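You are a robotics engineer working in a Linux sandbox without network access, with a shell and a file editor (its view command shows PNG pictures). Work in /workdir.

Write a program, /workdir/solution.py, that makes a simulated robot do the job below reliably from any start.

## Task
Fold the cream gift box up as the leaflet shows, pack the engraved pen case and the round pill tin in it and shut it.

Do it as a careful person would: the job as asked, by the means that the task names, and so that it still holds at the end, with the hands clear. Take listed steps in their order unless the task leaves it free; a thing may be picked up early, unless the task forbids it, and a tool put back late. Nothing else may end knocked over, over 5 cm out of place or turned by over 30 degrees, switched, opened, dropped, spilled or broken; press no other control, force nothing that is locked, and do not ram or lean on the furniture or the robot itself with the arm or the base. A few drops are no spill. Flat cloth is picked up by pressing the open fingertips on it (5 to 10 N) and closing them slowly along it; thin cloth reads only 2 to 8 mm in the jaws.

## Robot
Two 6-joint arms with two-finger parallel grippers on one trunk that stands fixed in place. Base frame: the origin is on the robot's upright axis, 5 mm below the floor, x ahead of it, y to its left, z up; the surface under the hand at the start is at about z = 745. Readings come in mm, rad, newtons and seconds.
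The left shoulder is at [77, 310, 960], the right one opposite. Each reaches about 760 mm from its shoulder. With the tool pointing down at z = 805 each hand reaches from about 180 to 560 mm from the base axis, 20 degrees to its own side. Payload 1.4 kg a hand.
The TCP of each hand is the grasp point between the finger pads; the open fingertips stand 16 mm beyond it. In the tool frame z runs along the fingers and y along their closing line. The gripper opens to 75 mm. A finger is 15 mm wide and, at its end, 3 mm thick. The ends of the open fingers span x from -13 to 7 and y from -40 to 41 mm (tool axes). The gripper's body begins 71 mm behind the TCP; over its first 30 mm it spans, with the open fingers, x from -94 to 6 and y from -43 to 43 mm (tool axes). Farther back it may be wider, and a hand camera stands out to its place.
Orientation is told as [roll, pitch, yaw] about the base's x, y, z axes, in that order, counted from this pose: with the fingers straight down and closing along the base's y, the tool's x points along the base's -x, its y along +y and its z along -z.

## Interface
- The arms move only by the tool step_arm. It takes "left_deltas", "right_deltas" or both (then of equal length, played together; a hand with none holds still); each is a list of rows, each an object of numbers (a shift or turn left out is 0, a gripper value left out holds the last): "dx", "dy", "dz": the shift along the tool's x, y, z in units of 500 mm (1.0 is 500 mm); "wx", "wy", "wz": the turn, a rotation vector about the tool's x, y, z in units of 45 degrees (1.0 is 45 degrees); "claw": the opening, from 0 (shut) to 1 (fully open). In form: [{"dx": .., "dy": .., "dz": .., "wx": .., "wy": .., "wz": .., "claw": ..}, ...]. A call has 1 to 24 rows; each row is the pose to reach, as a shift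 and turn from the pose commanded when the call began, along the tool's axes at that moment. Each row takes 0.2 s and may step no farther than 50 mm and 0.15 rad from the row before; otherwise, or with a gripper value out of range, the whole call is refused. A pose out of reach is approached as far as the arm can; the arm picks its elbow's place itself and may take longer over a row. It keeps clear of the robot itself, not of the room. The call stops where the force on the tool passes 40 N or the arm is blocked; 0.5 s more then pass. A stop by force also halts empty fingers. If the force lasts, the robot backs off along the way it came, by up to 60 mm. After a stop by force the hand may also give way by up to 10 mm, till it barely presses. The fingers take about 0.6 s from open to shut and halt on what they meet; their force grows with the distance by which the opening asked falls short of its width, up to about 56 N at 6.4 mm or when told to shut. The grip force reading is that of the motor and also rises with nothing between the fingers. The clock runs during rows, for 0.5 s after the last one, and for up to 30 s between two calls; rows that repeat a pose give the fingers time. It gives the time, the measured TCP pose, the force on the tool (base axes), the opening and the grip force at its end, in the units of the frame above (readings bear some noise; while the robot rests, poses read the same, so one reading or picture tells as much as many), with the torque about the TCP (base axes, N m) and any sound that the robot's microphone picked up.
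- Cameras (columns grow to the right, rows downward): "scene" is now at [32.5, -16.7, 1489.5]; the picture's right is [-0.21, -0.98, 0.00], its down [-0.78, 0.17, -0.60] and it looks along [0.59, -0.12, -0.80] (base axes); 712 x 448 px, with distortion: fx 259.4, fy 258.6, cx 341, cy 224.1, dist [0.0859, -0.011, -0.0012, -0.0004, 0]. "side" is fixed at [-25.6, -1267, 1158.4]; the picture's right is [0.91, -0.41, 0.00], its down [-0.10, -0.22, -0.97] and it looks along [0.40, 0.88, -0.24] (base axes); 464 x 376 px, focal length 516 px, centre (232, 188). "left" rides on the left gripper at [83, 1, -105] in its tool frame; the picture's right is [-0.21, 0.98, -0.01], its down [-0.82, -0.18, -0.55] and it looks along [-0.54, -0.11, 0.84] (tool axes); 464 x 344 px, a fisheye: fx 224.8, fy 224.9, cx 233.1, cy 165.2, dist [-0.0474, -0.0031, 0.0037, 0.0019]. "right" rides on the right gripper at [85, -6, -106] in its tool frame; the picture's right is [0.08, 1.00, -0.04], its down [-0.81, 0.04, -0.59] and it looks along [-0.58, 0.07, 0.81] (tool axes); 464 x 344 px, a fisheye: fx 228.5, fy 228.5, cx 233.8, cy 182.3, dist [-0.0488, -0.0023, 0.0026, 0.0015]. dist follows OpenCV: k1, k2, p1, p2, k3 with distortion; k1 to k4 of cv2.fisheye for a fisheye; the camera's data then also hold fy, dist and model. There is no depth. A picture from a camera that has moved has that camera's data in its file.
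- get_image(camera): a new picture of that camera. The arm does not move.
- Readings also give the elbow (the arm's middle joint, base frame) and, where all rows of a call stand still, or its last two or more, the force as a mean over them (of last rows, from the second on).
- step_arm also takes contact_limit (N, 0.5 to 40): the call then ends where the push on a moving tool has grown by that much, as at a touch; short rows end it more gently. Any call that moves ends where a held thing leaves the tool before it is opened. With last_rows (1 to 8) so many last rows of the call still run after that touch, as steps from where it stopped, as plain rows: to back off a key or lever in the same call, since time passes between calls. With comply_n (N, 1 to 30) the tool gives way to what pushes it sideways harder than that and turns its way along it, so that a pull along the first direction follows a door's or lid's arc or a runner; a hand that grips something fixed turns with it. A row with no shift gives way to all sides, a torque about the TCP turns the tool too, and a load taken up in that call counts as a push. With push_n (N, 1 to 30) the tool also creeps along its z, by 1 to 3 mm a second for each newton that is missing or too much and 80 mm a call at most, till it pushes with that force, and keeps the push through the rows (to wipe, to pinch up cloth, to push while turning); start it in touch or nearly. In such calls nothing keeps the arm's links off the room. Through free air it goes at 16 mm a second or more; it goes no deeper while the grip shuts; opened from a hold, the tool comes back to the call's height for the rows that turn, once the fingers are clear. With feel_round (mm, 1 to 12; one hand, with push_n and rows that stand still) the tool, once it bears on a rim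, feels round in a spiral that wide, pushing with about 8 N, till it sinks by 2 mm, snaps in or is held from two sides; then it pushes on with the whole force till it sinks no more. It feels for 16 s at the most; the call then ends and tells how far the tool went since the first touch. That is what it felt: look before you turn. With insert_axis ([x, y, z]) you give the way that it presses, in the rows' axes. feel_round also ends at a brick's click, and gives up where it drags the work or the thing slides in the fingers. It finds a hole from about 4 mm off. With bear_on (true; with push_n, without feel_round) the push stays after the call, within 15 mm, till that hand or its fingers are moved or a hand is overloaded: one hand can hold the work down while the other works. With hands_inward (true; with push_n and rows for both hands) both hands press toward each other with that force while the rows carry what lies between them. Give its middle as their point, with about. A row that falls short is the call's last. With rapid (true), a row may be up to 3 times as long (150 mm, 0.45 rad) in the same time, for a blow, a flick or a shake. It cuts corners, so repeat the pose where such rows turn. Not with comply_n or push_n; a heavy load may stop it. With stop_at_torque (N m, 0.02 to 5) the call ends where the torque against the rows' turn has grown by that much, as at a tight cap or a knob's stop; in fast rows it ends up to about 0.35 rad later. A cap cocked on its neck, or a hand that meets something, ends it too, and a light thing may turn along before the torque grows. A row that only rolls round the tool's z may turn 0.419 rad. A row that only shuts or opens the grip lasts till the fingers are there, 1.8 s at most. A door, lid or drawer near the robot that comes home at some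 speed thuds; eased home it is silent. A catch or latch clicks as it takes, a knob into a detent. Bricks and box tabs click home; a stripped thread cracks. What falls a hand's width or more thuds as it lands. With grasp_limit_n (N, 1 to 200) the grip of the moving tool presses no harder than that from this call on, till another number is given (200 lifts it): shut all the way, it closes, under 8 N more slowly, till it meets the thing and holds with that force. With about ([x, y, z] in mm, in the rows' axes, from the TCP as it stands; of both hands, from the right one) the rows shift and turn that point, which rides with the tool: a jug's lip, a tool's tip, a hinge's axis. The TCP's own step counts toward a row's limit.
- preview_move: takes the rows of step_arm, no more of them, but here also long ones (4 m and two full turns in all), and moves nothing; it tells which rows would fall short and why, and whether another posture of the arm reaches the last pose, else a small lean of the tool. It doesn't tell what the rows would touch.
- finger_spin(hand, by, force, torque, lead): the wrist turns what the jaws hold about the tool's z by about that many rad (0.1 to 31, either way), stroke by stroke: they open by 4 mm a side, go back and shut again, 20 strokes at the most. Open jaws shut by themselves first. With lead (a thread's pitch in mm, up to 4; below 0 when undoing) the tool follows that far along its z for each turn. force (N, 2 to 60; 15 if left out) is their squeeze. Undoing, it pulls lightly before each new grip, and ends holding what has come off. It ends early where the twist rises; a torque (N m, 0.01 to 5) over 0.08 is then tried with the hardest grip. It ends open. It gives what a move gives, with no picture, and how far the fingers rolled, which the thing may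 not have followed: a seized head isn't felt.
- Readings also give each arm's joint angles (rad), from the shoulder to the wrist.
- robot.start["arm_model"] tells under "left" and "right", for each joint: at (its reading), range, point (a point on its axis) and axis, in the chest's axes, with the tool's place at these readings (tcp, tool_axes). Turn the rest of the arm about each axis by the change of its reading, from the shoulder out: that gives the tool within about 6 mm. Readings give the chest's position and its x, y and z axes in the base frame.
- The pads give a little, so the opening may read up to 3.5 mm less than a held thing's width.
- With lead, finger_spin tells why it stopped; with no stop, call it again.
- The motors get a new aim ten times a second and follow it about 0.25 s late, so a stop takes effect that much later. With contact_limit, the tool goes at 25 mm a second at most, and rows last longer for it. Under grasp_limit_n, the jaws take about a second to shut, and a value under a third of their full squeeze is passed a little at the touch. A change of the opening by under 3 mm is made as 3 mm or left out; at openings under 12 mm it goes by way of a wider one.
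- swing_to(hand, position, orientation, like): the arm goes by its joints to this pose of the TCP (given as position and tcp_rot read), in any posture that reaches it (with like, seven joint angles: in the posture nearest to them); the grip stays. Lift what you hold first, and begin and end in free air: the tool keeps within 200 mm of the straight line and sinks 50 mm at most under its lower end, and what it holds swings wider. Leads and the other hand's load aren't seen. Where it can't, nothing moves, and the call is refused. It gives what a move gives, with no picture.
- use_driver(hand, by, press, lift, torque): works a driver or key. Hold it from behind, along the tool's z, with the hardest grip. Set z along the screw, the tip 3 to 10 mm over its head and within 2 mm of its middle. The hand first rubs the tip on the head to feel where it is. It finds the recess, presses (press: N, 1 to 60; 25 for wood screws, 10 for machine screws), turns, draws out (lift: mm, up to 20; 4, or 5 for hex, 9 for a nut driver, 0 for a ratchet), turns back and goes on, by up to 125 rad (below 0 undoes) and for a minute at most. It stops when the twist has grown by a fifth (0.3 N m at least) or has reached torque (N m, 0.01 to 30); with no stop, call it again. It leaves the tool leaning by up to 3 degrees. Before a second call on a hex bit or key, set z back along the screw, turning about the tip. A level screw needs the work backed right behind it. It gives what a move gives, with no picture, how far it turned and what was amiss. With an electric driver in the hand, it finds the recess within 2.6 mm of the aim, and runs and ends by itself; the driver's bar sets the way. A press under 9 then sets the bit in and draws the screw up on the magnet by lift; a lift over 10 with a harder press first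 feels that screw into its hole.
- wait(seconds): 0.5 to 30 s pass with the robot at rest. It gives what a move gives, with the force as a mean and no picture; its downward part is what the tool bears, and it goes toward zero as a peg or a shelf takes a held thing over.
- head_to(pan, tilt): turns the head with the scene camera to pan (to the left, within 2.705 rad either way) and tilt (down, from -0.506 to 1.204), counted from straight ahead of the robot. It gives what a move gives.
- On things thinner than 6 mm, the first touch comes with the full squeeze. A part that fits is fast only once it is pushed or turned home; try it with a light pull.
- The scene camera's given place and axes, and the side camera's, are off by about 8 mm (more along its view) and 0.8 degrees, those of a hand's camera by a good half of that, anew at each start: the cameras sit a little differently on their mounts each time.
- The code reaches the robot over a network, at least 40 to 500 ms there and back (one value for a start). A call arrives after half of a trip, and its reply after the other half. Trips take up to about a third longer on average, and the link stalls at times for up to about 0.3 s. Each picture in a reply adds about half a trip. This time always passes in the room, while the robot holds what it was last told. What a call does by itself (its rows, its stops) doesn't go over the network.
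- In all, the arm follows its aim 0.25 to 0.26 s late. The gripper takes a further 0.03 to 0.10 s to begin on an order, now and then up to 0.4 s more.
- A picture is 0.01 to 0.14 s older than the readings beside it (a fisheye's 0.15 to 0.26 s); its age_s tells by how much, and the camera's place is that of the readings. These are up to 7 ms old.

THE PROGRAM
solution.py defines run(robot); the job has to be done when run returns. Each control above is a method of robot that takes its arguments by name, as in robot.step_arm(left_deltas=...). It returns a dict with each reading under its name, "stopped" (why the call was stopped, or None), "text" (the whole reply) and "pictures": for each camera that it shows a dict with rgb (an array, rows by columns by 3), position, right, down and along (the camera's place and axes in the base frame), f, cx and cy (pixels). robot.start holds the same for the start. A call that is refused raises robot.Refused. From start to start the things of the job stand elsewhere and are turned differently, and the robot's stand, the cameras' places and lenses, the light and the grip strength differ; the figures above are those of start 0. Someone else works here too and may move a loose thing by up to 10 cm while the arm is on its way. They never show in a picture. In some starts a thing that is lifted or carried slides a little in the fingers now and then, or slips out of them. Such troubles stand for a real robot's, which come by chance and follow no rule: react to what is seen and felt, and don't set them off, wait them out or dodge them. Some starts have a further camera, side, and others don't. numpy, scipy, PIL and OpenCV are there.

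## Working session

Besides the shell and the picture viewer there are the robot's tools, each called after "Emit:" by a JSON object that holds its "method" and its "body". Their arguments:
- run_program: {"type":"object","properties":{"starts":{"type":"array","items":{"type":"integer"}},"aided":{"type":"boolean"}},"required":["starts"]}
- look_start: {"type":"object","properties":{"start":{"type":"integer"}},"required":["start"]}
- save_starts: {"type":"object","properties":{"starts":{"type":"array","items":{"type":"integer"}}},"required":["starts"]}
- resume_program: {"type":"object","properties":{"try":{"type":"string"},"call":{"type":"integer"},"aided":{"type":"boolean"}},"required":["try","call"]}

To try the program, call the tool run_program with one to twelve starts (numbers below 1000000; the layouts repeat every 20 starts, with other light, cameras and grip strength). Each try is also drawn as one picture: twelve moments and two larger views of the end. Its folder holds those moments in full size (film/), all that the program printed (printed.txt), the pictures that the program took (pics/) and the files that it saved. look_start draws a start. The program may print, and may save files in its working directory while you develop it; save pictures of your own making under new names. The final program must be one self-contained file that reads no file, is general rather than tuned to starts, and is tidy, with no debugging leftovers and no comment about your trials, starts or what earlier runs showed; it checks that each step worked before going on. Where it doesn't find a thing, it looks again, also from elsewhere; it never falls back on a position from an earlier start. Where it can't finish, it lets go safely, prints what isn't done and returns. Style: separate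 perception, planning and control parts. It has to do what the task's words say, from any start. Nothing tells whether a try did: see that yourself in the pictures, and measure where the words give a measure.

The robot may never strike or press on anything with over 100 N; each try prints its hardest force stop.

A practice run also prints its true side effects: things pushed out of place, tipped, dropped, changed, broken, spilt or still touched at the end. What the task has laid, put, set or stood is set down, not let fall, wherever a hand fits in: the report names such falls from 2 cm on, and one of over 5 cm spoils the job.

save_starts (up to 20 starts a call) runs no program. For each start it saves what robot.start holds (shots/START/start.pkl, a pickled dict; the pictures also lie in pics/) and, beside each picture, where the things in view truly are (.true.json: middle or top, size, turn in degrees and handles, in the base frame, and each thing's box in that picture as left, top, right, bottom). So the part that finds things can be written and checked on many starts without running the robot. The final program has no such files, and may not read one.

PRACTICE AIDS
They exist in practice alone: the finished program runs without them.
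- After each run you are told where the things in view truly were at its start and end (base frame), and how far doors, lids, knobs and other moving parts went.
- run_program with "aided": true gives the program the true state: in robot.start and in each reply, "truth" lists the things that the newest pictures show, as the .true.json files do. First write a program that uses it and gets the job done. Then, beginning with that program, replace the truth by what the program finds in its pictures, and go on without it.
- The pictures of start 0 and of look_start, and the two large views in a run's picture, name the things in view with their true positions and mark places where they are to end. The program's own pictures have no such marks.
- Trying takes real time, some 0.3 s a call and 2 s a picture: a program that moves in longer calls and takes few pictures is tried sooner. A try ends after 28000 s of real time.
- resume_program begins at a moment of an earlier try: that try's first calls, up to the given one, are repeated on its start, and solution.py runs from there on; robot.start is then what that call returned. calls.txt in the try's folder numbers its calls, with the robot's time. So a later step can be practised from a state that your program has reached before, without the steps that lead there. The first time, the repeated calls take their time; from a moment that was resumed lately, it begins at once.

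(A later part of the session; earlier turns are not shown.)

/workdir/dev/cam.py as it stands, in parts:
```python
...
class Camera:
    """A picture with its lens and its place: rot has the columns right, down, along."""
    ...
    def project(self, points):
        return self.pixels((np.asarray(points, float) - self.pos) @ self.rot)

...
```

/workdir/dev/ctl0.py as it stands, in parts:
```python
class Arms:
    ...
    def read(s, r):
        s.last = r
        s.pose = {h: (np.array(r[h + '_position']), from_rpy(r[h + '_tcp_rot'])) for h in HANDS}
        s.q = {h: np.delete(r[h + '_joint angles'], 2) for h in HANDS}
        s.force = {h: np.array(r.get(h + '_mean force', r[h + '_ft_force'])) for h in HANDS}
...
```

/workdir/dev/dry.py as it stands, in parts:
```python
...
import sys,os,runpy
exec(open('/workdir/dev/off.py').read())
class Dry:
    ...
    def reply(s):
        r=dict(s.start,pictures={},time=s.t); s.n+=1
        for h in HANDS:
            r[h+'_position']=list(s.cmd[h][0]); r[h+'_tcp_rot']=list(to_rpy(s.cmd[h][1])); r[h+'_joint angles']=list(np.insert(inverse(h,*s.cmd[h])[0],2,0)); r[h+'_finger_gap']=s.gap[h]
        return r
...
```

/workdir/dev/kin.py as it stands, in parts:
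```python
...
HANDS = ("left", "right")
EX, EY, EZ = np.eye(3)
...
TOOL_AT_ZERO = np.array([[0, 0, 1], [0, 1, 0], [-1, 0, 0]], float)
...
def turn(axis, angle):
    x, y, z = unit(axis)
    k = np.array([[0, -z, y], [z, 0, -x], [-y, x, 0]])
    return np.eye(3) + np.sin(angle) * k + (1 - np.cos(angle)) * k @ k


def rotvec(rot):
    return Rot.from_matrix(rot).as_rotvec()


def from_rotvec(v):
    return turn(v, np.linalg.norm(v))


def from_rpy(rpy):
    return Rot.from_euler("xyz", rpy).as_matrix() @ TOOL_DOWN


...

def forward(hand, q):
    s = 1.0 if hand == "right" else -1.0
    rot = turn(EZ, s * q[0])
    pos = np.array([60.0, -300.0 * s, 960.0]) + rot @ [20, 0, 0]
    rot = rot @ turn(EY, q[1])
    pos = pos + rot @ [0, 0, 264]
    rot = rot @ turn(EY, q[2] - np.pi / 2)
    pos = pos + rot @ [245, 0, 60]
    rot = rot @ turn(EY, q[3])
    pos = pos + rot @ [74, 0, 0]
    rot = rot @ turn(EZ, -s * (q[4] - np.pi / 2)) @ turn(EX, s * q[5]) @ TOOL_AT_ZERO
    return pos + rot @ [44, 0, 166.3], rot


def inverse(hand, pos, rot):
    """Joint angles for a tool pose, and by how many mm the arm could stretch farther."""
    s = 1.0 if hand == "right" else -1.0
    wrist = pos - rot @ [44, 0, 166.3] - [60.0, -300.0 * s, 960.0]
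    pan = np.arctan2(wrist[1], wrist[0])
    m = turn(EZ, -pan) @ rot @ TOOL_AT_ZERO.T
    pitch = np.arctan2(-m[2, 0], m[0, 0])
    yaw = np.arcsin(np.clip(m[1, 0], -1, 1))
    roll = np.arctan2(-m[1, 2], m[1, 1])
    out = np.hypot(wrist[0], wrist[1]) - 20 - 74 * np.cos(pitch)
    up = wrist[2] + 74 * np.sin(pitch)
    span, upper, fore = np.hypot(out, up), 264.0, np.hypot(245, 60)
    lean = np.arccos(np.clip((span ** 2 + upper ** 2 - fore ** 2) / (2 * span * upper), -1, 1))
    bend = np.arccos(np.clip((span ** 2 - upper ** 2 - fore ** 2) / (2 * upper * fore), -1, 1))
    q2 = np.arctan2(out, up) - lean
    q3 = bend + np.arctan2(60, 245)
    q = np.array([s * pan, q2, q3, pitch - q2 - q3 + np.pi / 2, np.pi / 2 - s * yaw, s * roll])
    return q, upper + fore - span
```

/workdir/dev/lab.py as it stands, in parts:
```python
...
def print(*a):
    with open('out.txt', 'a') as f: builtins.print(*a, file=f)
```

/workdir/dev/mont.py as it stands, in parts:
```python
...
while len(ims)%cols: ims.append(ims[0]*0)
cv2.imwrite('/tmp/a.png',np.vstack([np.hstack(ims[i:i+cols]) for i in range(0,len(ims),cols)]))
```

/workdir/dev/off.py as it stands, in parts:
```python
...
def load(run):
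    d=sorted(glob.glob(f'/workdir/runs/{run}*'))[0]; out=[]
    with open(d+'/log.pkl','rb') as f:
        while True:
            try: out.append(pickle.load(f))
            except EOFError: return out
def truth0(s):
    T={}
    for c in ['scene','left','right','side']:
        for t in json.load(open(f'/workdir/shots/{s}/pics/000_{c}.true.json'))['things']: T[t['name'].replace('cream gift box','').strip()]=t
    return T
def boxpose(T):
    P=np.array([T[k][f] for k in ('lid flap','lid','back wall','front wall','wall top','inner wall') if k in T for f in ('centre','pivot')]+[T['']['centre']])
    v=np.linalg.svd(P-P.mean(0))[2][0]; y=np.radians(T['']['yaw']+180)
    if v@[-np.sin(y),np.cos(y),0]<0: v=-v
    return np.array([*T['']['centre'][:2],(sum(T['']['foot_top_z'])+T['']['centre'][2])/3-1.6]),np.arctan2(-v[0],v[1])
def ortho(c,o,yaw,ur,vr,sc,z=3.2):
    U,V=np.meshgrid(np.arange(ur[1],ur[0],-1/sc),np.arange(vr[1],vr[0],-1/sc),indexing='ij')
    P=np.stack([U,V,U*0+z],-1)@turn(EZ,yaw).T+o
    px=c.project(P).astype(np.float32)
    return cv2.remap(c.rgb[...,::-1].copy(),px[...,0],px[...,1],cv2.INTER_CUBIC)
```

Emit:
{"method": "run_program", "body": {"starts": [2,15], "aided": true}}

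```text
start 2: the program ran to its end; ended at 267 s after 113 calls; force stops 0; side effects: none; picture: runs/008_start2/film.png
truly, at the start (base frame, mm): cream gift box middle [381.0, 112.0, 740.0], turned -168.0 degrees; engraved pen case middle [459.0, -290.0, 749.0], turned 173.0 degrees; cream gift box inside top [381.0, 110.0, 742.0], turned -168.0 degrees; round pill tin middle [393.0, 386.0, 748.0], turned 4.0 degrees; cream gift box wall top middle [354.0, 241.0, 740.0], turned to -0.0 degrees (shut 90.0, open 0.0); cream gift box front wall middle [360.0, 215.0, 740.0], turned to -0.0 degrees (shut 90.0, open 0.0); cream gift box inner wall middle [349.0, 267.0, 740.0], turned to 0.0 degrees (shut 90.0, open 0.0); cream gift box left front ear middle [478.0, 242.0, 740.0], turned to -0.0 degrees (shut 90.0, open 0.0); cream gift box right front ear middle [240.0, 193.0, 740.0], turned to -0.0 degrees (shut 90.0, open 0.0); cream gift box left side middle [500.0, 136.0, 740.0], turned to 0.0 degrees (shut 90.0, open 0.0); cream gift box right side middle [262.0, 88.0, 740.0], turned to 0.0 degrees (shut 90.0, open 0.0); cream gift box back wall middle [402.0, 9.0, 740.0], turned to -0.0 degrees (shut 90.0, open 0.0); cream gift box left back ear middle [521.0, 34.0, 740.0], turned to 0.0 degrees (shut 90.0, open 0.0); cream gift box right back ear middle [283.0, -15.0, 740.0], turned to 0.0 degrees (shut 90.0, open 0.0); cream gift box lid flap middle [441.0, -182.0, 740.0], turned to 0.0 degrees (shut 90.0, open 0.0); cream gift box lid middle [422.0, -89.0, 740.0], turned to 0.0 degrees (shut 90.0, open 0.0)
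truly, at the end (base frame, mm): cream gift box middle [381.0, 112.0, 740.0], turned -168.0 degrees; engraved pen case middle [459.0, -290.0, 749.0], turned 173.0 degrees; cream gift box inside top [381.0, 110.0, 742.0], turned -168.0 degrees; round pill tin middle [393.0, 386.0, 748.0], turned 4.0 degrees; cream gift box inner wall middle [349.0, 267.0, 740.0], turned to 0.0 degrees (shut 90.0, open 0.0); cream gift box wall top middle [354.0, 241.0, 740.0], turned to -0.0 degrees (shut 90.0, open 0.0); cream gift box front wall middle [360.0, 215.0, 740.0], turned to -0.0 degrees (shut 90.0, open 0.0); cream gift box right front ear middle [240.0, 193.0, 740.0], turned to -0.0 degrees (shut 90.0, open 0.0); cream gift box left front ear middle [478.0, 242.0, 740.0], turned to -0.0 degrees (shut 90.0, open 0.0); cream gift box lid flap middle [441.0, -182.0, 740.0], turned to 0.0 degrees (shut 90.0, open 0.0); cream gift box right lid wing middle [313.0, -114.0, 740.0], turned to 0.0 degrees (shut 90.0, open 0.0); cream gift box right side middle [262.0, 88.0, 740.0], turned to 0.0 degrees (shut 90.0, open 0.0)
truly, parts that move: cream gift box wall top turns from 90 (shut) to 0 (open) degrees: -0 at the start, -0 to -0 on the way, -0 at the end; cream gift box front wall turns from 90 (shut) to 0 (open) degrees: -0 at the start, -0 to -0 on the way, -0 at the end; cream gift box inner wall turns from 90 (shut) to 0 (open) degrees: 0 at the start, 0 to 0 on the way, 0 at the end; cream gift box left front ear turns from 90 (shut) to 0 (open) degrees: -0 at the start, -0 to -0 on the way, -0 at the end; cream gift box right front ear turns from 90 (shut) to 0 (open) degrees: -0 at the start, -0 to -0 on the way, -0 at the end; cream gift box left side turns from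 90 (shut) to 0 (open) degrees: 0 at the start, 0 to 0 on the way, 0 at the end; cream gift box right side turns from 90 (shut) to 0 (open) degrees: 0 at the start, 0 to 0 on the way, 0 at the end; cream gift box back wall turns from 90 (shut) to 0 (open) degrees: -0 at the start, -0 to -0 on the way, -0 at the end

start 15: the program ran to its end; ended at 211 s after 114 calls; force stops 0; side effects: none; picture: runs/008_start15/film.png
truly, at the start (base frame, mm): cream gift box middle [444.0, -12.0, 742.0], turned 165.0 degrees; engraved pen case middle [352.0, -460.0, 750.0], turned 52.0 degrees; cream gift box inside top [444.0, -14.0, 743.0], turned 165.0 degrees; round pill tin middle [488.0, 357.0, 750.0], turned 110.0 degrees; cream gift box lid flap middle [355.0, -349.0, 742.0], turned to 0.0 degrees (shut 90.0, open 0.0); cream gift box lid middle [384.0, -241.0, 742.0], turned to 0.0 degrees (shut 90.0, open 0.0); cream gift box left lid wing middle [498.0, -275.0, 742.0], turned to 0.0 degrees (shut 90.0, open 0.0); cream gift box right lid wing middle [268.0, -214.0, 742.0], turned to 0.0 degrees (shut 90.0, open 0.0); cream gift box right front ear middle [351.0, 140.0, 742.0], turned to -0.0 degrees (shut 90.0, open 0.0); cream gift box inner wall middle [490.0, 160.0, 742.0], turned to 0.0 degrees (shut 90.0, open 0.0); cream gift box wall top middle [483.0, 133.0, 742.0], turned to -0.0 degrees (shut 90.0, open 0.0)
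truly, at the end (base frame, mm): cream gift box middle [444.0, -12.0, 742.0], turned 165.0 degrees; engraved pen case middle [352.0, -460.0, 750.0], turned 52.0 degrees; cream gift box inside top [444.0, -14.0, 743.0], turned 165.0 degrees; round pill tin middle [488.0, 357.0, 750.0], turned 110.0 degrees; cream gift box lid flap middle [355.0, -349.0, 742.0], turned to 0.0 degrees (shut 90.0, open 0.0); cream gift box lid middle [384.0, -241.0, 742.0], turned to 0.0 degrees (shut 90.0, open 0.0); cream gift box right lid wing middle [268.0, -214.0, 742.0], turned to 0.0 degrees (shut 90.0, open 0.0); cream gift box left lid wing middle [498.0, -275.0, 742.0], turned to 0.0 degrees (shut 90.0, open 0.0); cream gift box right front ear middle [351.0, 140.0, 742.0], turned to -0.0 degrees (shut 90.0, open 0.0); cream gift box back wall middle [413.0, -129.0, 742.0], turned to -0.0 degrees (shut 90.0, open 0.0); cream gift box right back ear middle [289.0, -96.0, 742.0], turned to 0.0 degrees (shut 90.0, open 0.0); cream gift box inner wall middle [490.0, 160.0, 742.0], turned to 0.0 degrees (shut 90.0, open 0.0); cream gift box left back ear middle [538.0, -162.0, 742.0], turned to 0.0 degrees (shut 90.0, open 0.0)
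truly, parts that move: cream gift box lid flap turns from 90 (shut) to 0 (open) degrees: 0 at the start, 0 to 0 on the way, 0 at the end; cream gift box lid turns from 90 (shut) to 0 (open) degrees: 0 at the start, 0 to 0 on the way, 0 at the end; cream gift box left lid wing turns from 90 (shut) to 0 (open) degrees: 0 at the start, 0 to 0 on the way, 0 at the end; cream gift box right lid wing turns from 90 (shut) to 0 (open) degrees: 0 at the start, 0 to 0 on the way, 0 at the end; cream gift box right front ear turns from 90 (shut) to 0 (open) degrees: -0 at the start, -0 to -0 on the way, -0 at the end; cream gift box inner wall turns from 90 (shut) to 0 (open) degrees: 0 at the start, 0 to 0 on the way, 0 at the end; cream gift box wall top turns from 90 (shut) to 0 (open) degrees: -0 at the start, -0 to -0 on the way, -0 at the end; cream gift box back wall turns from 90 (shut) to 0 (open) degrees: -0 at the start, -0 to -0 on the way, -0 at the end
```

```bash
cd /workdir; python3 - <<'E'
exec(open('dev/off.py').read())
L=load('008_start2');o,yaw=boxpose(truth0(2))
cams=[Camera(p) for n,name,kw,r,st in L[1:] for p in r['pictures'].values()]
ims=[ortho(c,o,yaw,(-190,190),(-360,220),0.55) for c in cams]
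for i,im in enumerate(ims): cv2.putText(im,str(i),(3,14),0,0.5,(0,255,255),1)
ims=ims[:10]+ims[28:38]
cv2.imwrite('/tmp/a.png',np.vstack([np.hstack(ims[i:i+5]) for i in range(0,20,5)]))
E
```

```text
(no output)
```

View /tmp/a.png

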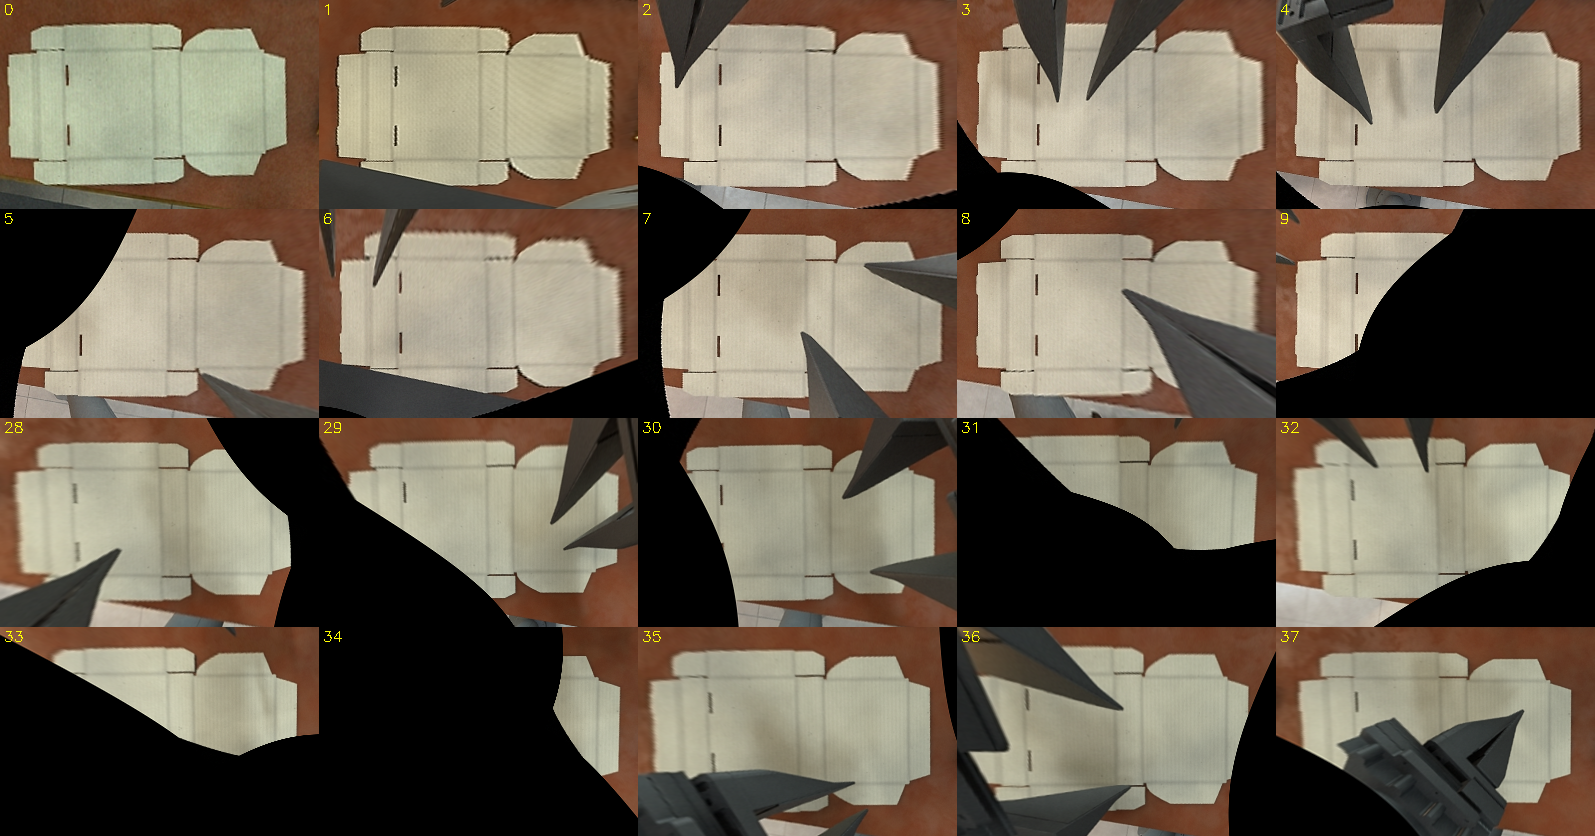

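```bash
cd /workdir; cat > dev/fit0.py <<'E'
exec(open('/workdir/dev/off.py').read())
from scipy.optimize import least_squares
from scipy.ndimage import map_coordinates
def half(W,D,H):
    a,b=W/2,D/2; L=-(b+H); F=L-(D-10)
    return [[(-25,b+2*H+6),(25,b+2*H+6)],[(a-6,b+2*H),(a-6,b+H+10)],[(a+H,b+10),(a+H,-b-10)],[(a+H-15.5,F+70),(a+H-15.5,F+30)],[(50,F-H+9),(-50,F-H+9)]]
def samples(W,D,H,ds=5):
    P=[];N=[]
    for p,q in half(W,D,H):
        p,q=np.array(p),np.array(q); l=np.linalg.norm(q-p); t=(q-p)/l; n=np.array([-t[1],t[0]])
        for k in np.arange(ds/2,l,ds):
            for m in ([1,1],[-1,1]): P.append((p+t*k)*m);N.append(n*m)
    return np.array(P),np.array(N)
def match(c,o,yaw,P,N,rng):
    R=turn(EZ,yaw); P3=np.c_[P,np.full(len(P),3.2)]@R.T+o; N3=np.c_[N,np.zeros(len(N))]@R.T
    facing=((c.pos-P3)*N3).sum(1)>0; P3[facing,2]-=FACE
    T3=np.cross(EZ,N3); a=c.project(P3); t=c.project(P3+T3)-a; n=np.c_[-t[:,1],t[:,0]]; n/=np.linalg.norm(n,axis=1)[:,None]+1e-9
    n*=np.sign(((c.project(P3+N3)-a)*n).sum(1))[:,None]
    s=np.arange(-rng-2,rng+2.01,.5); X=a[:,None]+n[:,None]*s[None,:,None]
    I=np.stack([map_coordinates(c.rgb[...,k].astype(float),[X[...,1],X[...,0]],order=1) for k in range(3)],-1)
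    G=I[...,1]; g=G[:,2:-6]-G[:,6:-2]; out=I[:,8:]; 
    g2=g*(out[...,0]>1.25*out[...,1])*(out[...,0]>35)
    k=np.clip(g2.argmax(1),1,g.shape[1]-2); i=np.arange(len(k)); y0,y1,y2=g[i,k-1],g[i,k],g[i,k+1]
    off=s[4:-4][k]+.5*np.clip(.5*(y0-y2)/(y0-2*y1+y2-1e-9),-1,1); ok=g2[i,k]>25
    return P3[ok],(a+n*off[:,None])[ok],n[ok]
FACE=3.2
def fitcam(c,o,yaw,dims):
    p0,R0=c.pos.copy(),c.rot.copy(); x=np.zeros(6); P,N=samples(*dims)
    def setx(x): c.pos=p0+x[:3]; c.rot=from_rotvec(x[3:]/200)@R0
    for rng in (18,8,4,3):
        P3,m,n=match(c,o,yaw,P,N,rng)
        def f(x): setx(x); return np.r_[((c.project(P3)-m)*n).sum(1),x/30]
        r=least_squares(f,x,loss='cauchy',f_scale=rng/6); x=r.x; setx(x)
    J=r.jac; return x,len(P3),np.median(abs(r.fun[:-6])) if len(P3) else 9,np.linalg.inv(J.T@J)
E
python3 - <<'E'
exec(open('/workdir/dev/fit0.py').read())
for run,s,dims in (('008_start2',2,(196,163,47)),('008_start15',15,(207,191,51))):
    L=load(run);o,yaw=boxpose(truth0(s))
    cams=[Camera(p) for n,name,kw,r,st in L[1:] for p in r['pictures'].values()][2:]
    S=[];Wt=[]
    ur,vr,sc=(-170,170),(-390,220),2.5
    for i,c in enumerate(cams):
        x,n,e,C=fitcam(c,o,yaw,dims)
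        if n>110 and e<.35:
            im=ortho(c,o,yaw,ur,vr,sc).astype(np.float32)
            U,V=np.meshgrid(np.arange(ur[1],ur[0],-1/sc),np.arange(vr[1],vr[0],-1/sc),indexing='ij')
            dd=np.linalg.norm(np.stack([U,V,U*0],-1)@turn(EZ,yaw).T+o-c.pos,axis=-1)
            ok=cv2.erode(cv2.dilate(((im[...,2]>150)|(im[...,2]>1.4*im[...,1]+10)).astype(np.uint8),np.ones((15,15))),np.ones((41,41)))
            w=(ok*(200/dd)**8).astype(np.float32); S=im*w[...,None]+(S if len(S) else 0); Wt=w+(Wt if len(Wt) else 1e-9)
    M=(S/Wt[...,None]).astype(np.uint8); cv2.imwrite(f'/tmp/mos{s}.png',M)
    M=M[:int(190*sc)].copy()
    for v in range(-380,220,20): cv2.line(M,(int((vr[1]-v)*sc),0),(int((vr[1]-v)*sc),6),(255,255,0)); cv2.putText(M,str(v),(int((vr[1]-v)*sc)-12,18),0,.35,(255,255,0))
    for u in range(0,170,20): cv2.line(M,(0,int((ur[1]-u)*sc)),(6,int((ur[1]-u)*sc)),(255,255,0)); cv2.putText(M,str(u),(8,int((ur[1]-u)*sc)+4),0,.35,(255,255,0))
    for v in range(-380,220,20):
        for u in range(0,170,20): cv2.circle(M,(int((vr[1]-v)*sc),int((ur[1]-u)*sc)),1,(255,0,0))
    cv2.imwrite(f'/tmp/m{s}.png',M)
cv2.imwrite('/tmp/a.png',np.vstack([cv2.imread(f'/tmp/m{s}.png') for s in (2,15)]))
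E
```

```text
(no output)
```

View /tmp/a.png

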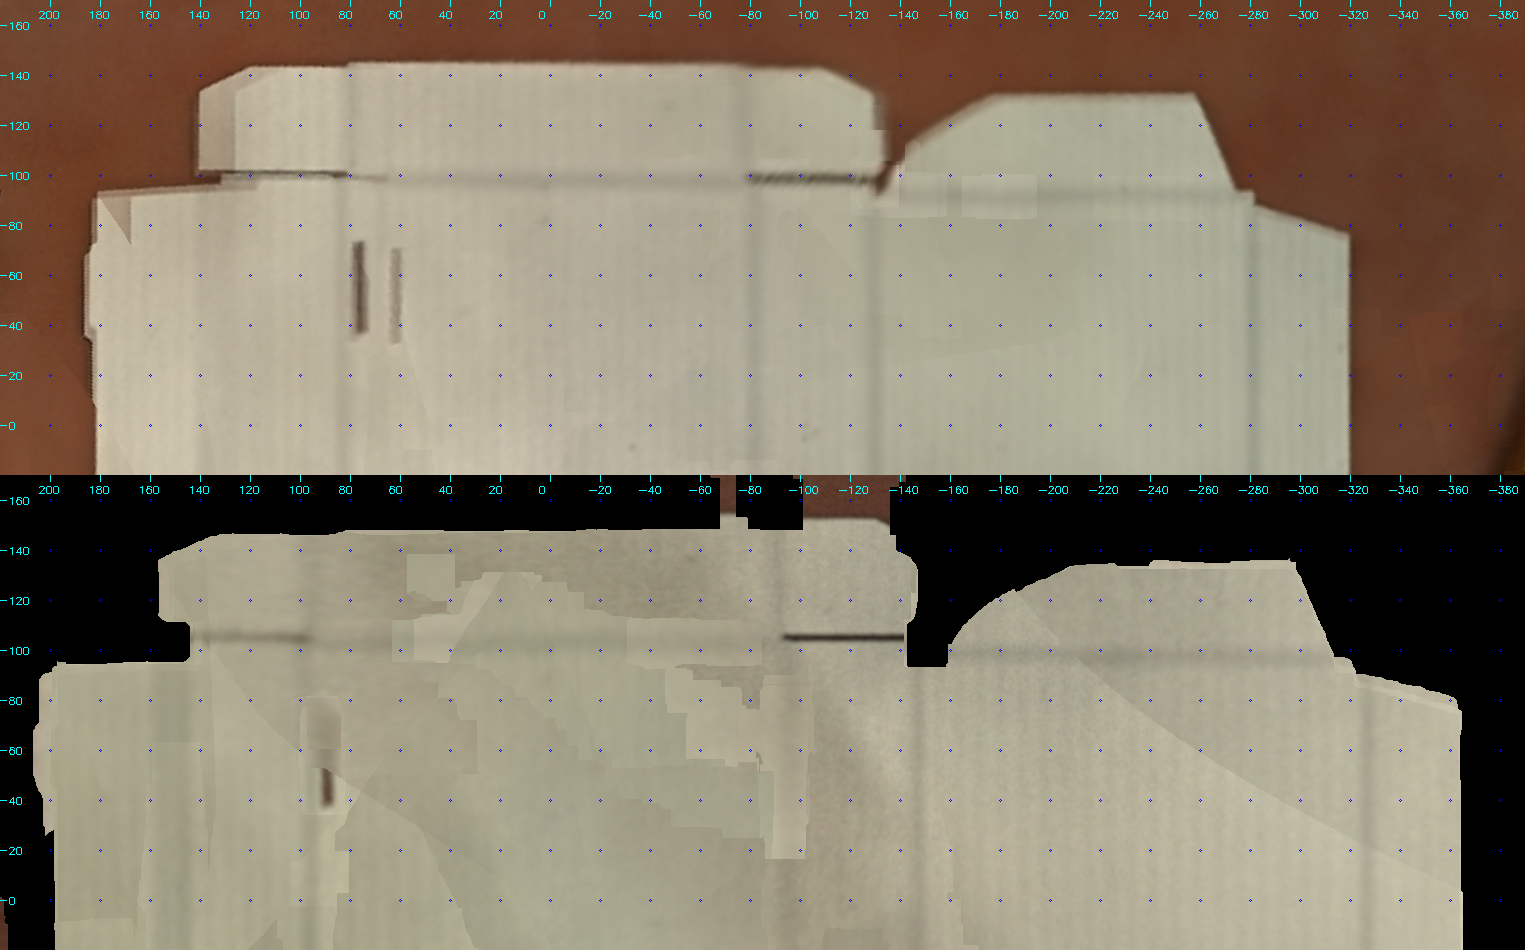

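```bash
cd /workdir; python3 - <<'E'
import re
s=open('dev/fit0.py').read()
i=s.index('def half');j=s.index('def samples')
s=s[:i]+'''def half(W,D,H):
    a,b=W/2,D/2; L=-(b+H); F=L-(D-10); I=b+2*H+6; E=b-3+.313*W; w=a-4.3; wo=w+H-8.5
    ch=[[(0,I),(.17*W,I)],[(.2*W,I+3.5),(.35*W,I+3.5)],[(.39*W,I),(a-5,I),(a-1.5,E+6)],[(a+4,E),(a+H-11.5,E),(a+H-1.5,E-20),(a+H-1.5,b+3)],[(a+H,b-6),(a+H,-b+6)],[(a+H-1.5,-b-3),(a+H-1.5,L+19),(a+H-11.5,L-2),(a+H-22,L-2)],
       [(w+19,L-15),(wo,L-47),(wo,F+23),(w+2,F+8)],[(a-10,F-2),(a-21.5,F-H+9),(0,F-H+9)]]
    return [[c[i],c[i+1]] for c in ch for i in range(len(c)-1)]
'''+s[j:]
s=s.replace("P=[];N=[]\n    for p,q in half","global ID\n    P=[];N=[];ID=[]\n    for e,(p,q) in enumerate(half").replace("(W,D,H):\n        p,q","(W,D,H)):\n        p,q").replace("N.append(n*m)","N.append(n*m);ID.append(e)")
s=s.replace("    return P3[ok],","    global LAST; LAST=(ok,off/np.maximum(((c.project(P3+N3)-a)*n).sum(1),1e-3),facing,np.linalg.norm(P3-c.pos,axis=1))\n    return P3[ok],")
open('dev/fit0.py','w').write(s)
E
cat > dev/err0.py <<'E'
exec(open('/workdir/dev/fit0.py').read())
out={}
for run,s,dims in (('008_start2',2,(196,163,47)),('008_start15',15,(207,191,51)),('004',0,(204,190,55))):
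    L=load(run);o,yaw=boxpose(truth0(s)); res=[]
    for n,name,kw,r,st in L:
        if 'left_position' in r: prev,last=locals().get('last',r),r
        if name=='get_image' and kw['camera'] in HANDS:
            h=kw['camera']; c=Camera(r['pictures'][h]); p0,R0=c.pos.copy(),c.rot.copy()
            x,n,e,C=fitcam(c,o,yaw,dims)
            if n>60 and e<.4:
                res.append(np.c_[ID,LAST[1],LAST[2]][LAST[0]&(LAST[3]<300)])
                out.setdefault((s,h),[]).append(dict(q=np.delete(last[h+'_joint angles'],2),qp=np.delete(prev[h+'_joint angles'],2),qc=inverse(h,*st[0][h])[0],tp=np.array(last[h+'_position']),tR=from_rpy(last[h+'_tcp_rot']),p0=p0,R0=R0,p=c.pos,R=c.rot,C=C,n=n,e=e))
    res=np.vstack(res)
    for f in (0,1): print(s,'facing',f,np.array([np.median(res[(res[:,0]==e)&(res[:,2]==f),1]) if ((res[:,0]==e)&(res[:,2]==f)).any() else np.nan for e in range(17)]))
pickle.dump(out,open('/tmp/views.pkl','wb'))
for k,V in out.items():
    E=np.array([np.r_[v['p']+v['R']@v['R0'].T@(v['tp']-v['p0'])-v['tp'],np.degrees(v['tR'].T@rotvec(v['R']@v['R0'].T)),v['e']*10] for v in V if v['n']>150])
    print(k,len(V),len(E),'mean',E.mean(0),'sd',E.std(0))
E
python3 dev/err0.py
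```

```text
2 facing 0 [ 0.1 -0.4 -0.  -0.5  0.4  0.3 -0.1  0.1 -0.5  0.2  0.6 -0.   0.1  0.2  0.2 -0.1  nan]
2 facing 1 [ 0.1 -0.3  0.1 -1.2  0.1  0.1 -0.1  0.1 -0.4 -0.3 -0.  -0.6  0.1  0.3  0.   0.   nan]
15 facing 0 [ 0.2 -0.4  0.  -0.4  0.  -0.1 -0.1  0.1 -0.4  0.2  0.5 -0.5  0.1 -0.6  0.1  0.   nan]
15 facing 1 [ 0.3 -0.1  0.2 -0.8 -0.2 -0.2 -0.1  0.1 -0.3 -0.1  0.2 -0.7  0.1 -0.7 -0.1  0.1  nan]
0 facing 0 [ 0.2 -0.4  0.1 -0.4  0.   0.   0.   0.1 -0.6 -0.2  nan -0.7 -0.  -0.5  0.2  0.   nan]
0 facing 1 [ nan  nan  nan -1.3 -0.1 -0.3 -0.1  0.2  0.   nan -1.4  nan  nan  nan  nan  nan  nan]
(2, 'left') 26 21 mean [ 0.3  1.6 -4.4 -0.  -0.5 -0.2  1.4] sd [1.1 1.6 1.  0.3 0.3 0.2 0.2]
(2, 'right') 26 14 mean [-1.1 -5.2  1.1 -0.6  0.6  0.2  1.1] sd [3.8 3.3 3.2 0.7 0.9 0.5 0.1]
(15, 'left') 26 13 mean [ 2.   1.6 -3.1 -1.7  0.8 -1.6  1.5] sd [1.4 1.4 1.5 0.4 1.  0.2 0.3]
(15, 'right') 26 19 mean [-0.9 -7.6  0.3 -1.9  1.6  3.6  1.3] sd [3.  7.  5.4 1.9 2.1 1.  0.2]
(0, 'left') 14 8 mean [ 5.2  3.6 -2.2  0.1  2.2  0.2  1.5] sd [0.5 2.  1.2 0.7 0.2 0.2 0.2]
(0, 'right') 11 11 mean [12.   0.8 -9.5  1.1  0.3  4.1  1.1] sd [1.1 3.3 1.5 0.3 0.3 0.2 0.1]
```

```bash
cd /workdir; cat > dev/err1.py <<'E'
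exec(open('/workdir/dev/off.py').read())
from scipy.optimize import least_squares
out=pickle.load(open('/tmp/views.pkl','rb'))
def jac(h,q,pt):
    p,R=forward(h,q); l=R.T@(pt-p); J=[]
    for i in range(6):
        p1,R1=forward(h,q+np.eye(6)[i]*1e-5); J.append(np.r_[p1+R1@l-pt,200*rotvec(R1@R.T)]/1e-5)
    return np.array(J).T
def skew(v): return np.cross(np.eye(3),v)
def grav(h,q):
    p,R=forward(h,q); J=jac(h,q,p+R@[-40,0,-110]); return -J[2]/400
for k,V in out.items():
    if len(V)<20: continue
    h=k[1]; print(k)
    for name in ('j c','j c b','j c s','j c k','j c g','j c s k','j c s g','j c s b','j c s k b','j c s k g b l'):
        As=[];ys=[];Ws=[];Ts=[]
        for v in V:
            J=jac(h,v['q'],v['p0'])/1000; Z=np.zeros((3,3)); I=np.eye(3); g=grav(h,v['q'])
            s=1 if h=='right' else -1; Rz=turn(EZ,s*v['q'][0])
            B=dict(j=J*30,c=np.block([[v['tR']*3,Z],[Z,v['tR']*1.2]]),b=np.block([[I*3,-skew(v['p0']-[60,-300*s,900])*.01],[Z,I*2]]),s=(J*g)[:,1:5]*20,k=J*np.tanh((v['qc']-v['q'])/.004)*5,g=J*(v['q']-[0,.8,1.5,.7,1.57,0])*10,
               l=np.r_[np.c_[Rz@turn(EY,v['q'][1])@EZ,Rz@turn(EY,v['q'][1]+v['q'][2]-np.pi/2)@EX],np.zeros((3,2))]*2)
            As.append(np.hstack([B[n] for n in name.split()])); ys.append(np.r_[v['p']-v['p0'],200*rotvec(v['R']@v['R0'].T)])
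            Ws.append(np.linalg.cholesky(np.linalg.inv(v['C']*1.+np.eye(6)*.1))); Ts.append(np.c_[I,-skew(v['tp']-v['p0'])/200])
        f=lambda x: np.r_[np.concatenate([W.T@(A@x-y) for A,y,W in zip(As,ys,Ws)]),x]
        r=least_squares(f,np.zeros(As[0].shape[1]),loss='soft_l1')
        E=np.array([np.r_[T@(A@r.x-y),(A@r.x-y)[3:]/3.5*10] for A,y,T,v in zip(As,ys,Ts,V) if v['n']>120])
        print(f'  {name:14s} cost {r.cost:.0f}',np.median(abs(E),0)*1.5, (r.x[:6]*30,r.x[6:]) if name in('j c','j c s k') else '')
E
python3 dev/err1.py
```

```text
(2, 'left')
  j c            cost 127 [0.6 1.4 1.  2.  2.6 2.7] (array([-6.9,  3.1,  6.9, -9.2, -0. , -3.4]), array([ 0.3,  0.3,  0.9,  0.3, -1.3, -0.1]))
  j c b          cost 73 [0.5 1.2 0.5 1.6 2.  1.8] 
  j c s          cost 119 [0.6 1.3 1.2 2.2 2.4 2.8] 
  j c k          cost 92 [0.7 0.8 1.  1.7 2.5 0.9] 
  j c g          cost 111 [0.8 1.1 1.1 1.8 3.  2.4] 
  j c s k        cost 86 [0.5 0.6 1.2 2.1 2.4 0.9] (array([-6.5, -8.2,  7.6, -8.2, -0.7, -2.9]), array([ 0.4,  0.3,  1.2,  0.2, -1.1, -0.1,  0.5, -0. ,  0.9,  0. , -0.9,  0. ,  0. ,  0.1, -0.1, -0.3]))
  j c s g        cost 105 [0.7 1.3 1.  2.  2.7 2.2] 
  j c s b        cost 65 [0.6 1.  0.4 1.4 1.1 1.9] 
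  j c s k b      cost 42 [0.5 0.7 0.5 1.  1.6 0.6] 
  j c s k g b l  cost 39 [0.4 0.9 0.5 0.9 1.2 0.6] 
(2, 'right')
  j c            cost 178 [1.5 1.9 1.  1.7 3.7 2.4] (array([-14.1,  13. , -13.8,  21.3, -17.9,  -9.3]), array([ 2. , -0.3, -1. , -0.6, -0.3, -0. ]))
  j c b          cost 95 [0.7 1.2 0.7 1.7 2.2 2.3] 
  j c s          cost 149 [1.3 1.7 0.7 2.6 3.  2.6] 
  j c k          cost 147 [1.8 1.8 0.9 1.9 3.3 1.4] 
  j c g          cost 140 [1.3 1.9 0.9 3.3 3.6 2.8] 
  j c s k        cost 118 [1.3 1.7 0.6 3.1 3.8 1.2] (array([-14.2,  16.5, -22.8,  20.4, -17.5,  -9.8]), array([ 2. , -0.5, -0.5, -0.5, -0.4,  0. , -0.3,  0.6,  3.1, -0. , -0.8, -0.1,  0.1,  0.2, -0.3, -0.1]))
  j c s g        cost 132 [1.  1.7 0.6 2.5 2.7 2.8] 
  j c s b        cost 78 [0.6 1.1 0.5 0.9 1.9 2.4] 
  j c s k b      cost 37 [0.7 0.4 0.5 0.8 2.7 0.5] 
  j c s k g b l  cost 34 [0.7 0.5 0.5 1.1 2.2 0.6] 
(15, 'left')
  j c            cost 107 [1.2 1.7 1.2 1.4 2.3 1.7] (array([ 4.7,  6.3,  5.3, -7.9, 33.4, 30.7]), array([-0.9,  0. , -0.4, -0.7,  0.5, -0.2]))
  j c b          cost 60 [0.6 1.2 0.6 1.1 2.1 1.3] 
  j c s          cost 95 [0.9 1.5 1.1 1.3 1.9 1.6] 
  j c k          cost 70 [0.9 1.  0.8 1.4 2.5 1.4] 
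  j c g          cost 88 [0.9 1.  1.2 1.5 2.4 1.9] 
  j c s k        cost 65 [1.  0.9 0.9 1.1 2.  1.5] (array([ 5.3, -3.6,  8.5, -7.4, 33.6, 30.7]), array([-0.8,  0.1,  0.1, -0.6,  0.7, -0.2,  0.3, -0.3,  1.7,  0.5, -0.8, -0.3, -0.2, -0.1,  0.1, -0.2]))
  j c s g        cost 85 [0.7 0.9 1.  1.2 2.  1.8] 
  j c s b        cost 52 [0.3 1.1 0.6 1.2 1.4 1.2] 
  j c s k b      cost 33 [0.5 0.9 0.5 1.4 1.  0.8] 
  j c s k g b l  cost 29 [0.4 0.9 0.5 1.  1.  0.7] 
(15, 'right')
  j c            cost 412 [3.5 6.9 2.2 3.  5.2 2.7] (array([-22.7,  39.7, -61.6,  88.5, -19.4,  39.6]), array([ 0.9,  0.5, -0.1, -0.9, -1. ,  0. ]))
  j c b          cost 96 [1.2 1.4 0.7 2.3 2.9 2. ] 
  j c s          cost 347 [2.8 7.2 1.4 3.4 5.7 2.8] 
  j c k          cost 357 [2.5 6.6 1.6 2.  3.7 2.5] 
  j c g          cost 319 [2.2 3.7 1.1 3.7 3.8 4.5] 
  j c s k        cost 326 [2.5 5.3 1.6 3.8 5.5 2.9] (array([-23.9,  65.2, -89.1,  87.8, -15.7,  38.6]), array([ 1.3,  0.7,  0.1, -1.1, -1.5,  0. , -1.3,  1.9,  3.7, -0.4, -0.9, -0.4,  0.1,  0. , -0.2, -0.1]))
  j c s g        cost 306 [2.9 3.8 1.5 4.1 5.5 5.1] 
  j c s b        cost 69 [1.3 0.9 0.7 0.9 2.3 1.8] 
  j c s k b      cost 49 [1.  0.4 0.7 0.7 1.7 0.9] 
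  j c s k g b l  cost 42 [1.  0.4 0.5 0.6 1.4 1.1] 
```

```bash
cd /workdir; cat > dev/fr0.py <<'E'
exec(open('/workdir/dev/err1.py').read().split('for k,V in out')[0])
np.set_printoptions(precision=0)
for run in ('004','006','008_start2','008_start15'):
    L=load(run)
    for h in HANDS:
        rows=[];pq=None
        for n,name,kw,r,st in L:
            if 'left_position' not in r: continue
            q=np.delete(r[h+'_joint angles'],2)
            if name=='step_arm' and h+'_deltas' in kw and pq is not None:
                qc=inverse(h,*st[0][h])[0]
                w=[x for x in kw[h+'_deltas'] if x!=kw[h+'_deltas'][-1]]
                p0,R0=pc
                w=w[-1] if w else {}
                qb=inverse(h,p0+R0@[w.get(k,0)*500 for k in('dx','dy','dz')],R0@from_rotvec(np.array([w.get(k,0) for k in('wx','wy','wz')])*np.pi/4))[0]
                J=jac(h,q,np.array(r[h+'_position'])); tau=J[:3].T@r[h+'_ft_force']/1000+J[3:].T@r[h+'_torque']/200
                rows.append([q-qc,np.sign(qc-qb)*(abs(q-pq)>.004)*(np.sign(q-pq)==np.sign(qc-qb)),grav(h,q),tau])
            pq=q
            if st: pc=st[0][h]
            else: pc=(np.array(r[h+'_position']),from_rpy(r[h+'_tcp_rot']))
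        X=np.array(rows); s=''
        for j in range(6):
            e=X[:,0,j]*1000; d=X[:,1,j]
            m=lambda v:(f'{np.median(v):.0f}~{v.std():.0f}' if len(v) else '-')
            s+=f' | {m(e[d>0])} {m(e[d<0])} k{np.polyfit(X[:,0,j],X[:,3,j],1)[0]:.0f}'
        print(run[-7:],h[0],s)
        if run=='008_start2' and h=='left':
            for j in (1,2,3):
                for sg in (1,-1):
                    Y=X[X[:,1,j]==sg]; Y=Y[np.argsort(Y[:,2,j])]; print('   ',j,sg,[(int(g*100),int(e*1000)) for g,e in zip(Y[:,2,j],Y[:,0,j])])
E
python3 dev/fr0.py
```

```text
004 l  | -5~1 5~1 k43 | -13~3 13~3 k-22 | -9~5 12~4 k104 | -8~3 6~5 k-71 | -9~2 12~3 k-3 | -8~2 9~3 k8
004 r  | -4~2 5~2 k71 | -12~3 15~3 k-20 | -8~2 9~4 k125 | -5~4 7~3 k-73 | -8~1 12~1 k2 | -8~7 8~2 k3
006 l  | -3~0 - k-116 | -16~2 - k69 | -4~1 -0~0 k36 | - 9~5 k28 | - 10~0 k53 | - 9~0 k-21
006 r  | -6~6 4~1 k87 | -18~2 14~9 k-5 | -3~4 16~2 k134 | -9~2 0~2 k67 | - 12~4 k24 | -7~2 8~1 k14
_start2 l  | -4~2 5~3 k21 | -12~4 11~4 k-23 | -8~4 12~3 k92 | -8~4 8~4 k-44 | -9~3 9~3 k-1 | -8~3 9~4 k5
    1 1 [(62, -11), (73, -17), (74, -6), (77, -12), (77, -11), (78, -13), (81, -9), (81, -5), (86, -9), (88, -9), (98, -12), (108, -15), (109, -18), (119, -16)]
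    1 -1 [(43, 7), (45, 7), (49, 7), (56, 3), (64, 14), (66, 14), (71, 10), (72, 15), (75, 12), (77, 11), (79, 14)]
    2 1 [(35, -7), (42, -11), (51, -3), (54, 0), (59, -8), (61, -8), (64, -5), (66, -8), (66, -8), (66, -7), (67, -7), (69, -16), (69, -8)]
    2 -1 [(48, 13), (49, 8), (56, 16), (56, 10), (58, 9), (58, 13), (61, 10), (61, 18), (62, 15), (65, 12), (66, 8)]
    3 1 [(-2, -3), (-2, -4), (0, -6), (0, -15), (0, -9), (2, -11), (2, -7), (3, -3), (3, -9), (4, -6), (7, -10)]
    3 -1 [(-3, 6), (-2, 10), (2, 3), (5, 5), (8, 6), (8, 0), (12, 18), (13, 9), (13, 11), (13, 5), (17, 11), (17, 8), (17, 7)]
_start2 r  | -4~3 4~2 k-6 | -16~4 13~3 k-21 | -6~4 14~7 k107 | -8~4 3~4 k-72 | -9~3 9~3 k5 | -7~2 7~2 k2
start15 l  | -3~2 4~2 k31 | -12~3 14~5 k-17 | -5~4 9~6 k114 | -5~4 7~5 k-69 | -6~3 8~4 k3 | -8~3 8~3 k3
start15 r  | -6~4 4~2 k26 | -13~3 15~4 k-13 | -7~3 6~6 k106 | -7~5 9~4 k-44 | -8~2 7~3 k-4 | -10~3 8~2 k4
```

```bash
cd /workdir; python3 - <<'E'
s=open('dev/kin.py').read()
i=s.index('def forward');j=s.index('def inverse')
s=s[:i]+'''def chain(hand, q):
    """The joints' points and axes, and the tool's pose."""
    s = 1.0 if hand == "right" else -1.0
    base = np.array([60.0, -300.0 * s, 960.0])
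    pan = turn(EZ, s * q[0])
    shoulder = base + pan @ [20, 0, 0]
    elbow = shoulder + pan @ turn(EY, q[1]) @ [0, 0, 264]
    cuff = elbow + pan @ turn(EY, q[1] + q[2] - np.pi / 2) @ [245, 0, 60]
    pitched = pan @ turn(EY, q[1] + q[2] + q[3] - np.pi / 2)
    wrist = cuff + pitched @ [74, 0, 0]
    rot = pitched @ turn(EZ, -s * (q[4] - np.pi / 2)) @ turn(EX, s * q[5]) @ TOOL_AT_ZERO
    points = np.array([base, shoulder, elbow, cuff, wrist, wrist])
    axes = np.array([s * EZ, pan[:, 1], pan[:, 1], pan[:, 1], -s * pitched[:, 2], s * rot[:, 2]])
    return points, axes, wrist + rot @ [44, 0, 166.3], rot


def forward(hand, q):
    return chain(hand, q)[2:]


def levers(hand, q, point):
    """How far a point of the tool (tool axes) moves for a radian of each joint."""
    points, axes, pos, rot = chain(hand, q)
    return np.cross(axes, pos + rot @ point - points)


'''+s[j:]+'''

class ArmModel:
    """Where the tool and its camera truly are, for given motor readings."""

    SPREAD = np.r_[[0.04] * 6, [6.0] * 3, [0.02] * 3, [0.012] * 3, [0.002] * 6, [2.5] * 3, [0.007] * 3]
    USUAL = np.r_[np.zeros(12), 0.005, 0.012, 0.01, 0.004, 0, 0, 0, 0.0007, 0.001, np.zeros(6)]
    MIDDLE = np.array([380.0, 0.0, 780.0])

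    def __init__(self, hand):
        self.hand = hand
        self.set(np.zeros(len(self.SPREAD)))

    def set(self, scores):
        self.scores = np.array(scores, float)
        x = self.USUAL + self.scores * self.SPREAD
        self.offset, self.shift, self.tilt = x[:6], x[6:9], from_rotvec(x[9:12])
        self.sag, self.play = np.r_[0, x[12:15], 0, 0], x[15:21]
        self.camera_shift, self.camera_tilt = x[21:24], from_rotvec(x[24:27])

    def weight(self, q):
        return -levers(self.hand, q, [-40, 0, -110])[:, 2] / 400

    def pose(self, q, drive=0.0, weight=None):
        weight = self.weight(q) if weight is None else weight
        pos, rot = forward(self.hand, q + self.offset + self.sag * weight - self.play * drive)
        return self.MIDDLE + self.shift + self.tilt @ (pos - self.MIDDLE), self.tilt @ rot

    def joints(self, pos, rot):
        q, spare = inverse(self.hand, self.MIDDLE + self.tilt.T @ (pos - self.MIDDLE - self.shift), self.tilt.T @ rot)
        return q - self.offset - self.sag * self.weight(q), spare
'''
open('dev/kin.py','w').write(s)
E
cat > dev/cal0.py <<'E'
exec(open('/workdir/dev/off.py').read())
from scipy.optimize import least_squares
out=pickle.load(open('/tmp/views.pkl','rb')); res={}
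for k,V in out.items():
    if len(V)<20: continue
    M=ArmModel(k[1])
    def errs(x,V):
        M.set(x); E=[]
        for v in V:
            p,R=M.pose(v['q'],np.tanh((v['qc']-v['q'])/.004)); pn,Rn=forward(k[1],v['q'])
            cp=p+R@(Rn.T@(v['p0']-pn)+M.camera_shift); cR=R@M.camera_tilt@Rn.T@v['R0']
            E.append(np.r_[cp-v['p'],200*rotvec(cR@v['R'].T)])
        return E
    def fit(V):
        Ws=[np.linalg.cholesky(np.linalg.inv(v['C']+np.eye(6)*.1)) for v in V]
        return least_squares(lambda x:np.r_[np.concatenate([W.T@e for W,e in zip(Ws,errs(x,V))]),x],np.zeros(27),loss='soft_l1')
    r=fit(V); res[k]=np.round(r.x,3).tolist(); print(k,round(r.cost),r.x)
    M.set(r.x); P=np.array([M.pose(v['q'])[0] for v in V])
    for sub in (V[:8],V[8:16],V[16:]):
        M.set(fit(sub).x); E=np.array([M.pose(v['q'])[0] for v in V])-P; print('   subset',E.mean(0),E.std(0))
open('/workdir/dev/cal_data.py','w').write('CAL = '+repr(res)+'\n')
E
python3 dev/cal0.py; python3 - <<'E'
exec(open('/workdir/dev/off.py').read()); exec(open('/workdir/dev/cal_data.py').read())
ims=[]
for run,s in (('008_start2',2),('008_start15',15)):
    L=load(run); row=[]
    for h in HANDS:
        M=ArmModel(h);M.set(CAL[s,h]); G={}
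        for n,name,kw,r,st in L:
            if 'left_position' in r: last=r
            if name=='get_image' and kw['camera']==h:
                c=Camera(r['pictures'][h]); R=from_rpy(last[h+'_tcp_rot']); c.pos=R.T@(c.pos-last[h+'_position'])+M.camera_shift; c.rot=M.camera_tilt@R.T@c.rot
                G.setdefault(st[1][h],[]).append((c,last[h+'_finger_gap']))
        for g in (1,0):
            c,gap=G[g][0]; im=np.percentile([x[0].rgb for x in G[g]],80,axis=0)[...,::-1]; im=(255*(im/255)**.6).astype(np.uint8)
            for sg in ((-1,1) if g else (0,)):
                ce=c.project([0,sg*gap/2,8]).round().astype(int); crop=cv2.resize(im[ce[1]-20:ce[1]+20,ce[0]-16:ce[0]+16],None,fx=7,fy=7,interpolation=cv2.INTER_CUBIC)
                for P,col in (([7,sg*gap/2,16],(0,0,255)),([-8,sg*gap/2,16],(0,255,0)),([7,sg*(gap/2+3)+(3 if not sg else 0),16],(255,0,0)),([7,sg*gap/2,0],(0,255,255))):
                    cv2.circle(crop,tuple(((c.project(P)-ce+[16.5,20.5])*7).astype(int).tolist()),2,col,-1)
                row.append(crop)
    ims.append(np.hstack(row))
cv2.imwrite('/tmp/a.png',np.vstack(ims))
E
```

```text
(2, 'left') 44 [-0.2  0.2  0.1 -0.1 -0.1 -0.   0.3 -0.   0.4  0.2 -0.8 -0.1 -0.1 -1.1  0.6 -0.3 -0.1  0.   0.1  0.4  0.3  0.5  0.4  1.3  0.3 -1.  -0.1]
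   subset [-0.1 -0.2 -0.2] [0.4 0.4 0.3]
   subset [-0.3 -0.3  0.6] [0.4 0.2 0.6]
   subset [ 1.2 -0.2 -1.6] [0.3 0.1 0.4]
(2, 'right') 38 [-0.3 -0.1  0.2  0.5 -0.5 -0.   1.1  0.3 -0.1  0.1 -0.5  0.3  0.1 -1.   1.2 -0.2  0.4  0.2 -0.   0.6  0.1  2.1 -0.7 -1.7 -0.2 -0.4  0.2]
   subset [-0.   0.5 -0.2] [0.4 0.3 0.3]
   subset [-0.6 -0.2  0.9] [0.2 0.2 0.1]
   subset [-0.1 -0.2 -0.3] [0.1 0.1 0.2]
(15, 'left') 34 [ 0.  -0.2  0.3 -0.   0.6  0.8  0.4 -0.2 -0.1  0.2 -0.6 -0.2  0.3 -1.2  0.8 -0.5  0.3 -0.  -0.   0.2 -0.1 -1.   0.2 -0.2 -0.6  0.5 -0.2]
   subset [0.  0.1 0.4] [0.5 0.2 0.5]
   subset [0.4 0.4 0.3] [0.4 0.2 0.3]
   subset [ 0.2 -0.2 -0.5] [0.2 0.2 0.2]
(15, 'right') 43 [-0.6  0.   0.1  1.4 -0.8  1.3  2.2  0.1 -0.4 -0.3 -0.3  0.6 -0.1 -0.   1.6 -0.5  0.5  0.2  0.   0.7 -0.1  0.8  0.6 -2.  -0.2 -0.9 -0. ]
   subset [-0.1  0.6 -0.1] [0.2 0.2 0.5]
   subset [ 0.1 -0.4  0.1] [0.3 0.1 0.2]
   subset [-0.3  0.3 -0.6] [0.3 0.4 0.2]
```

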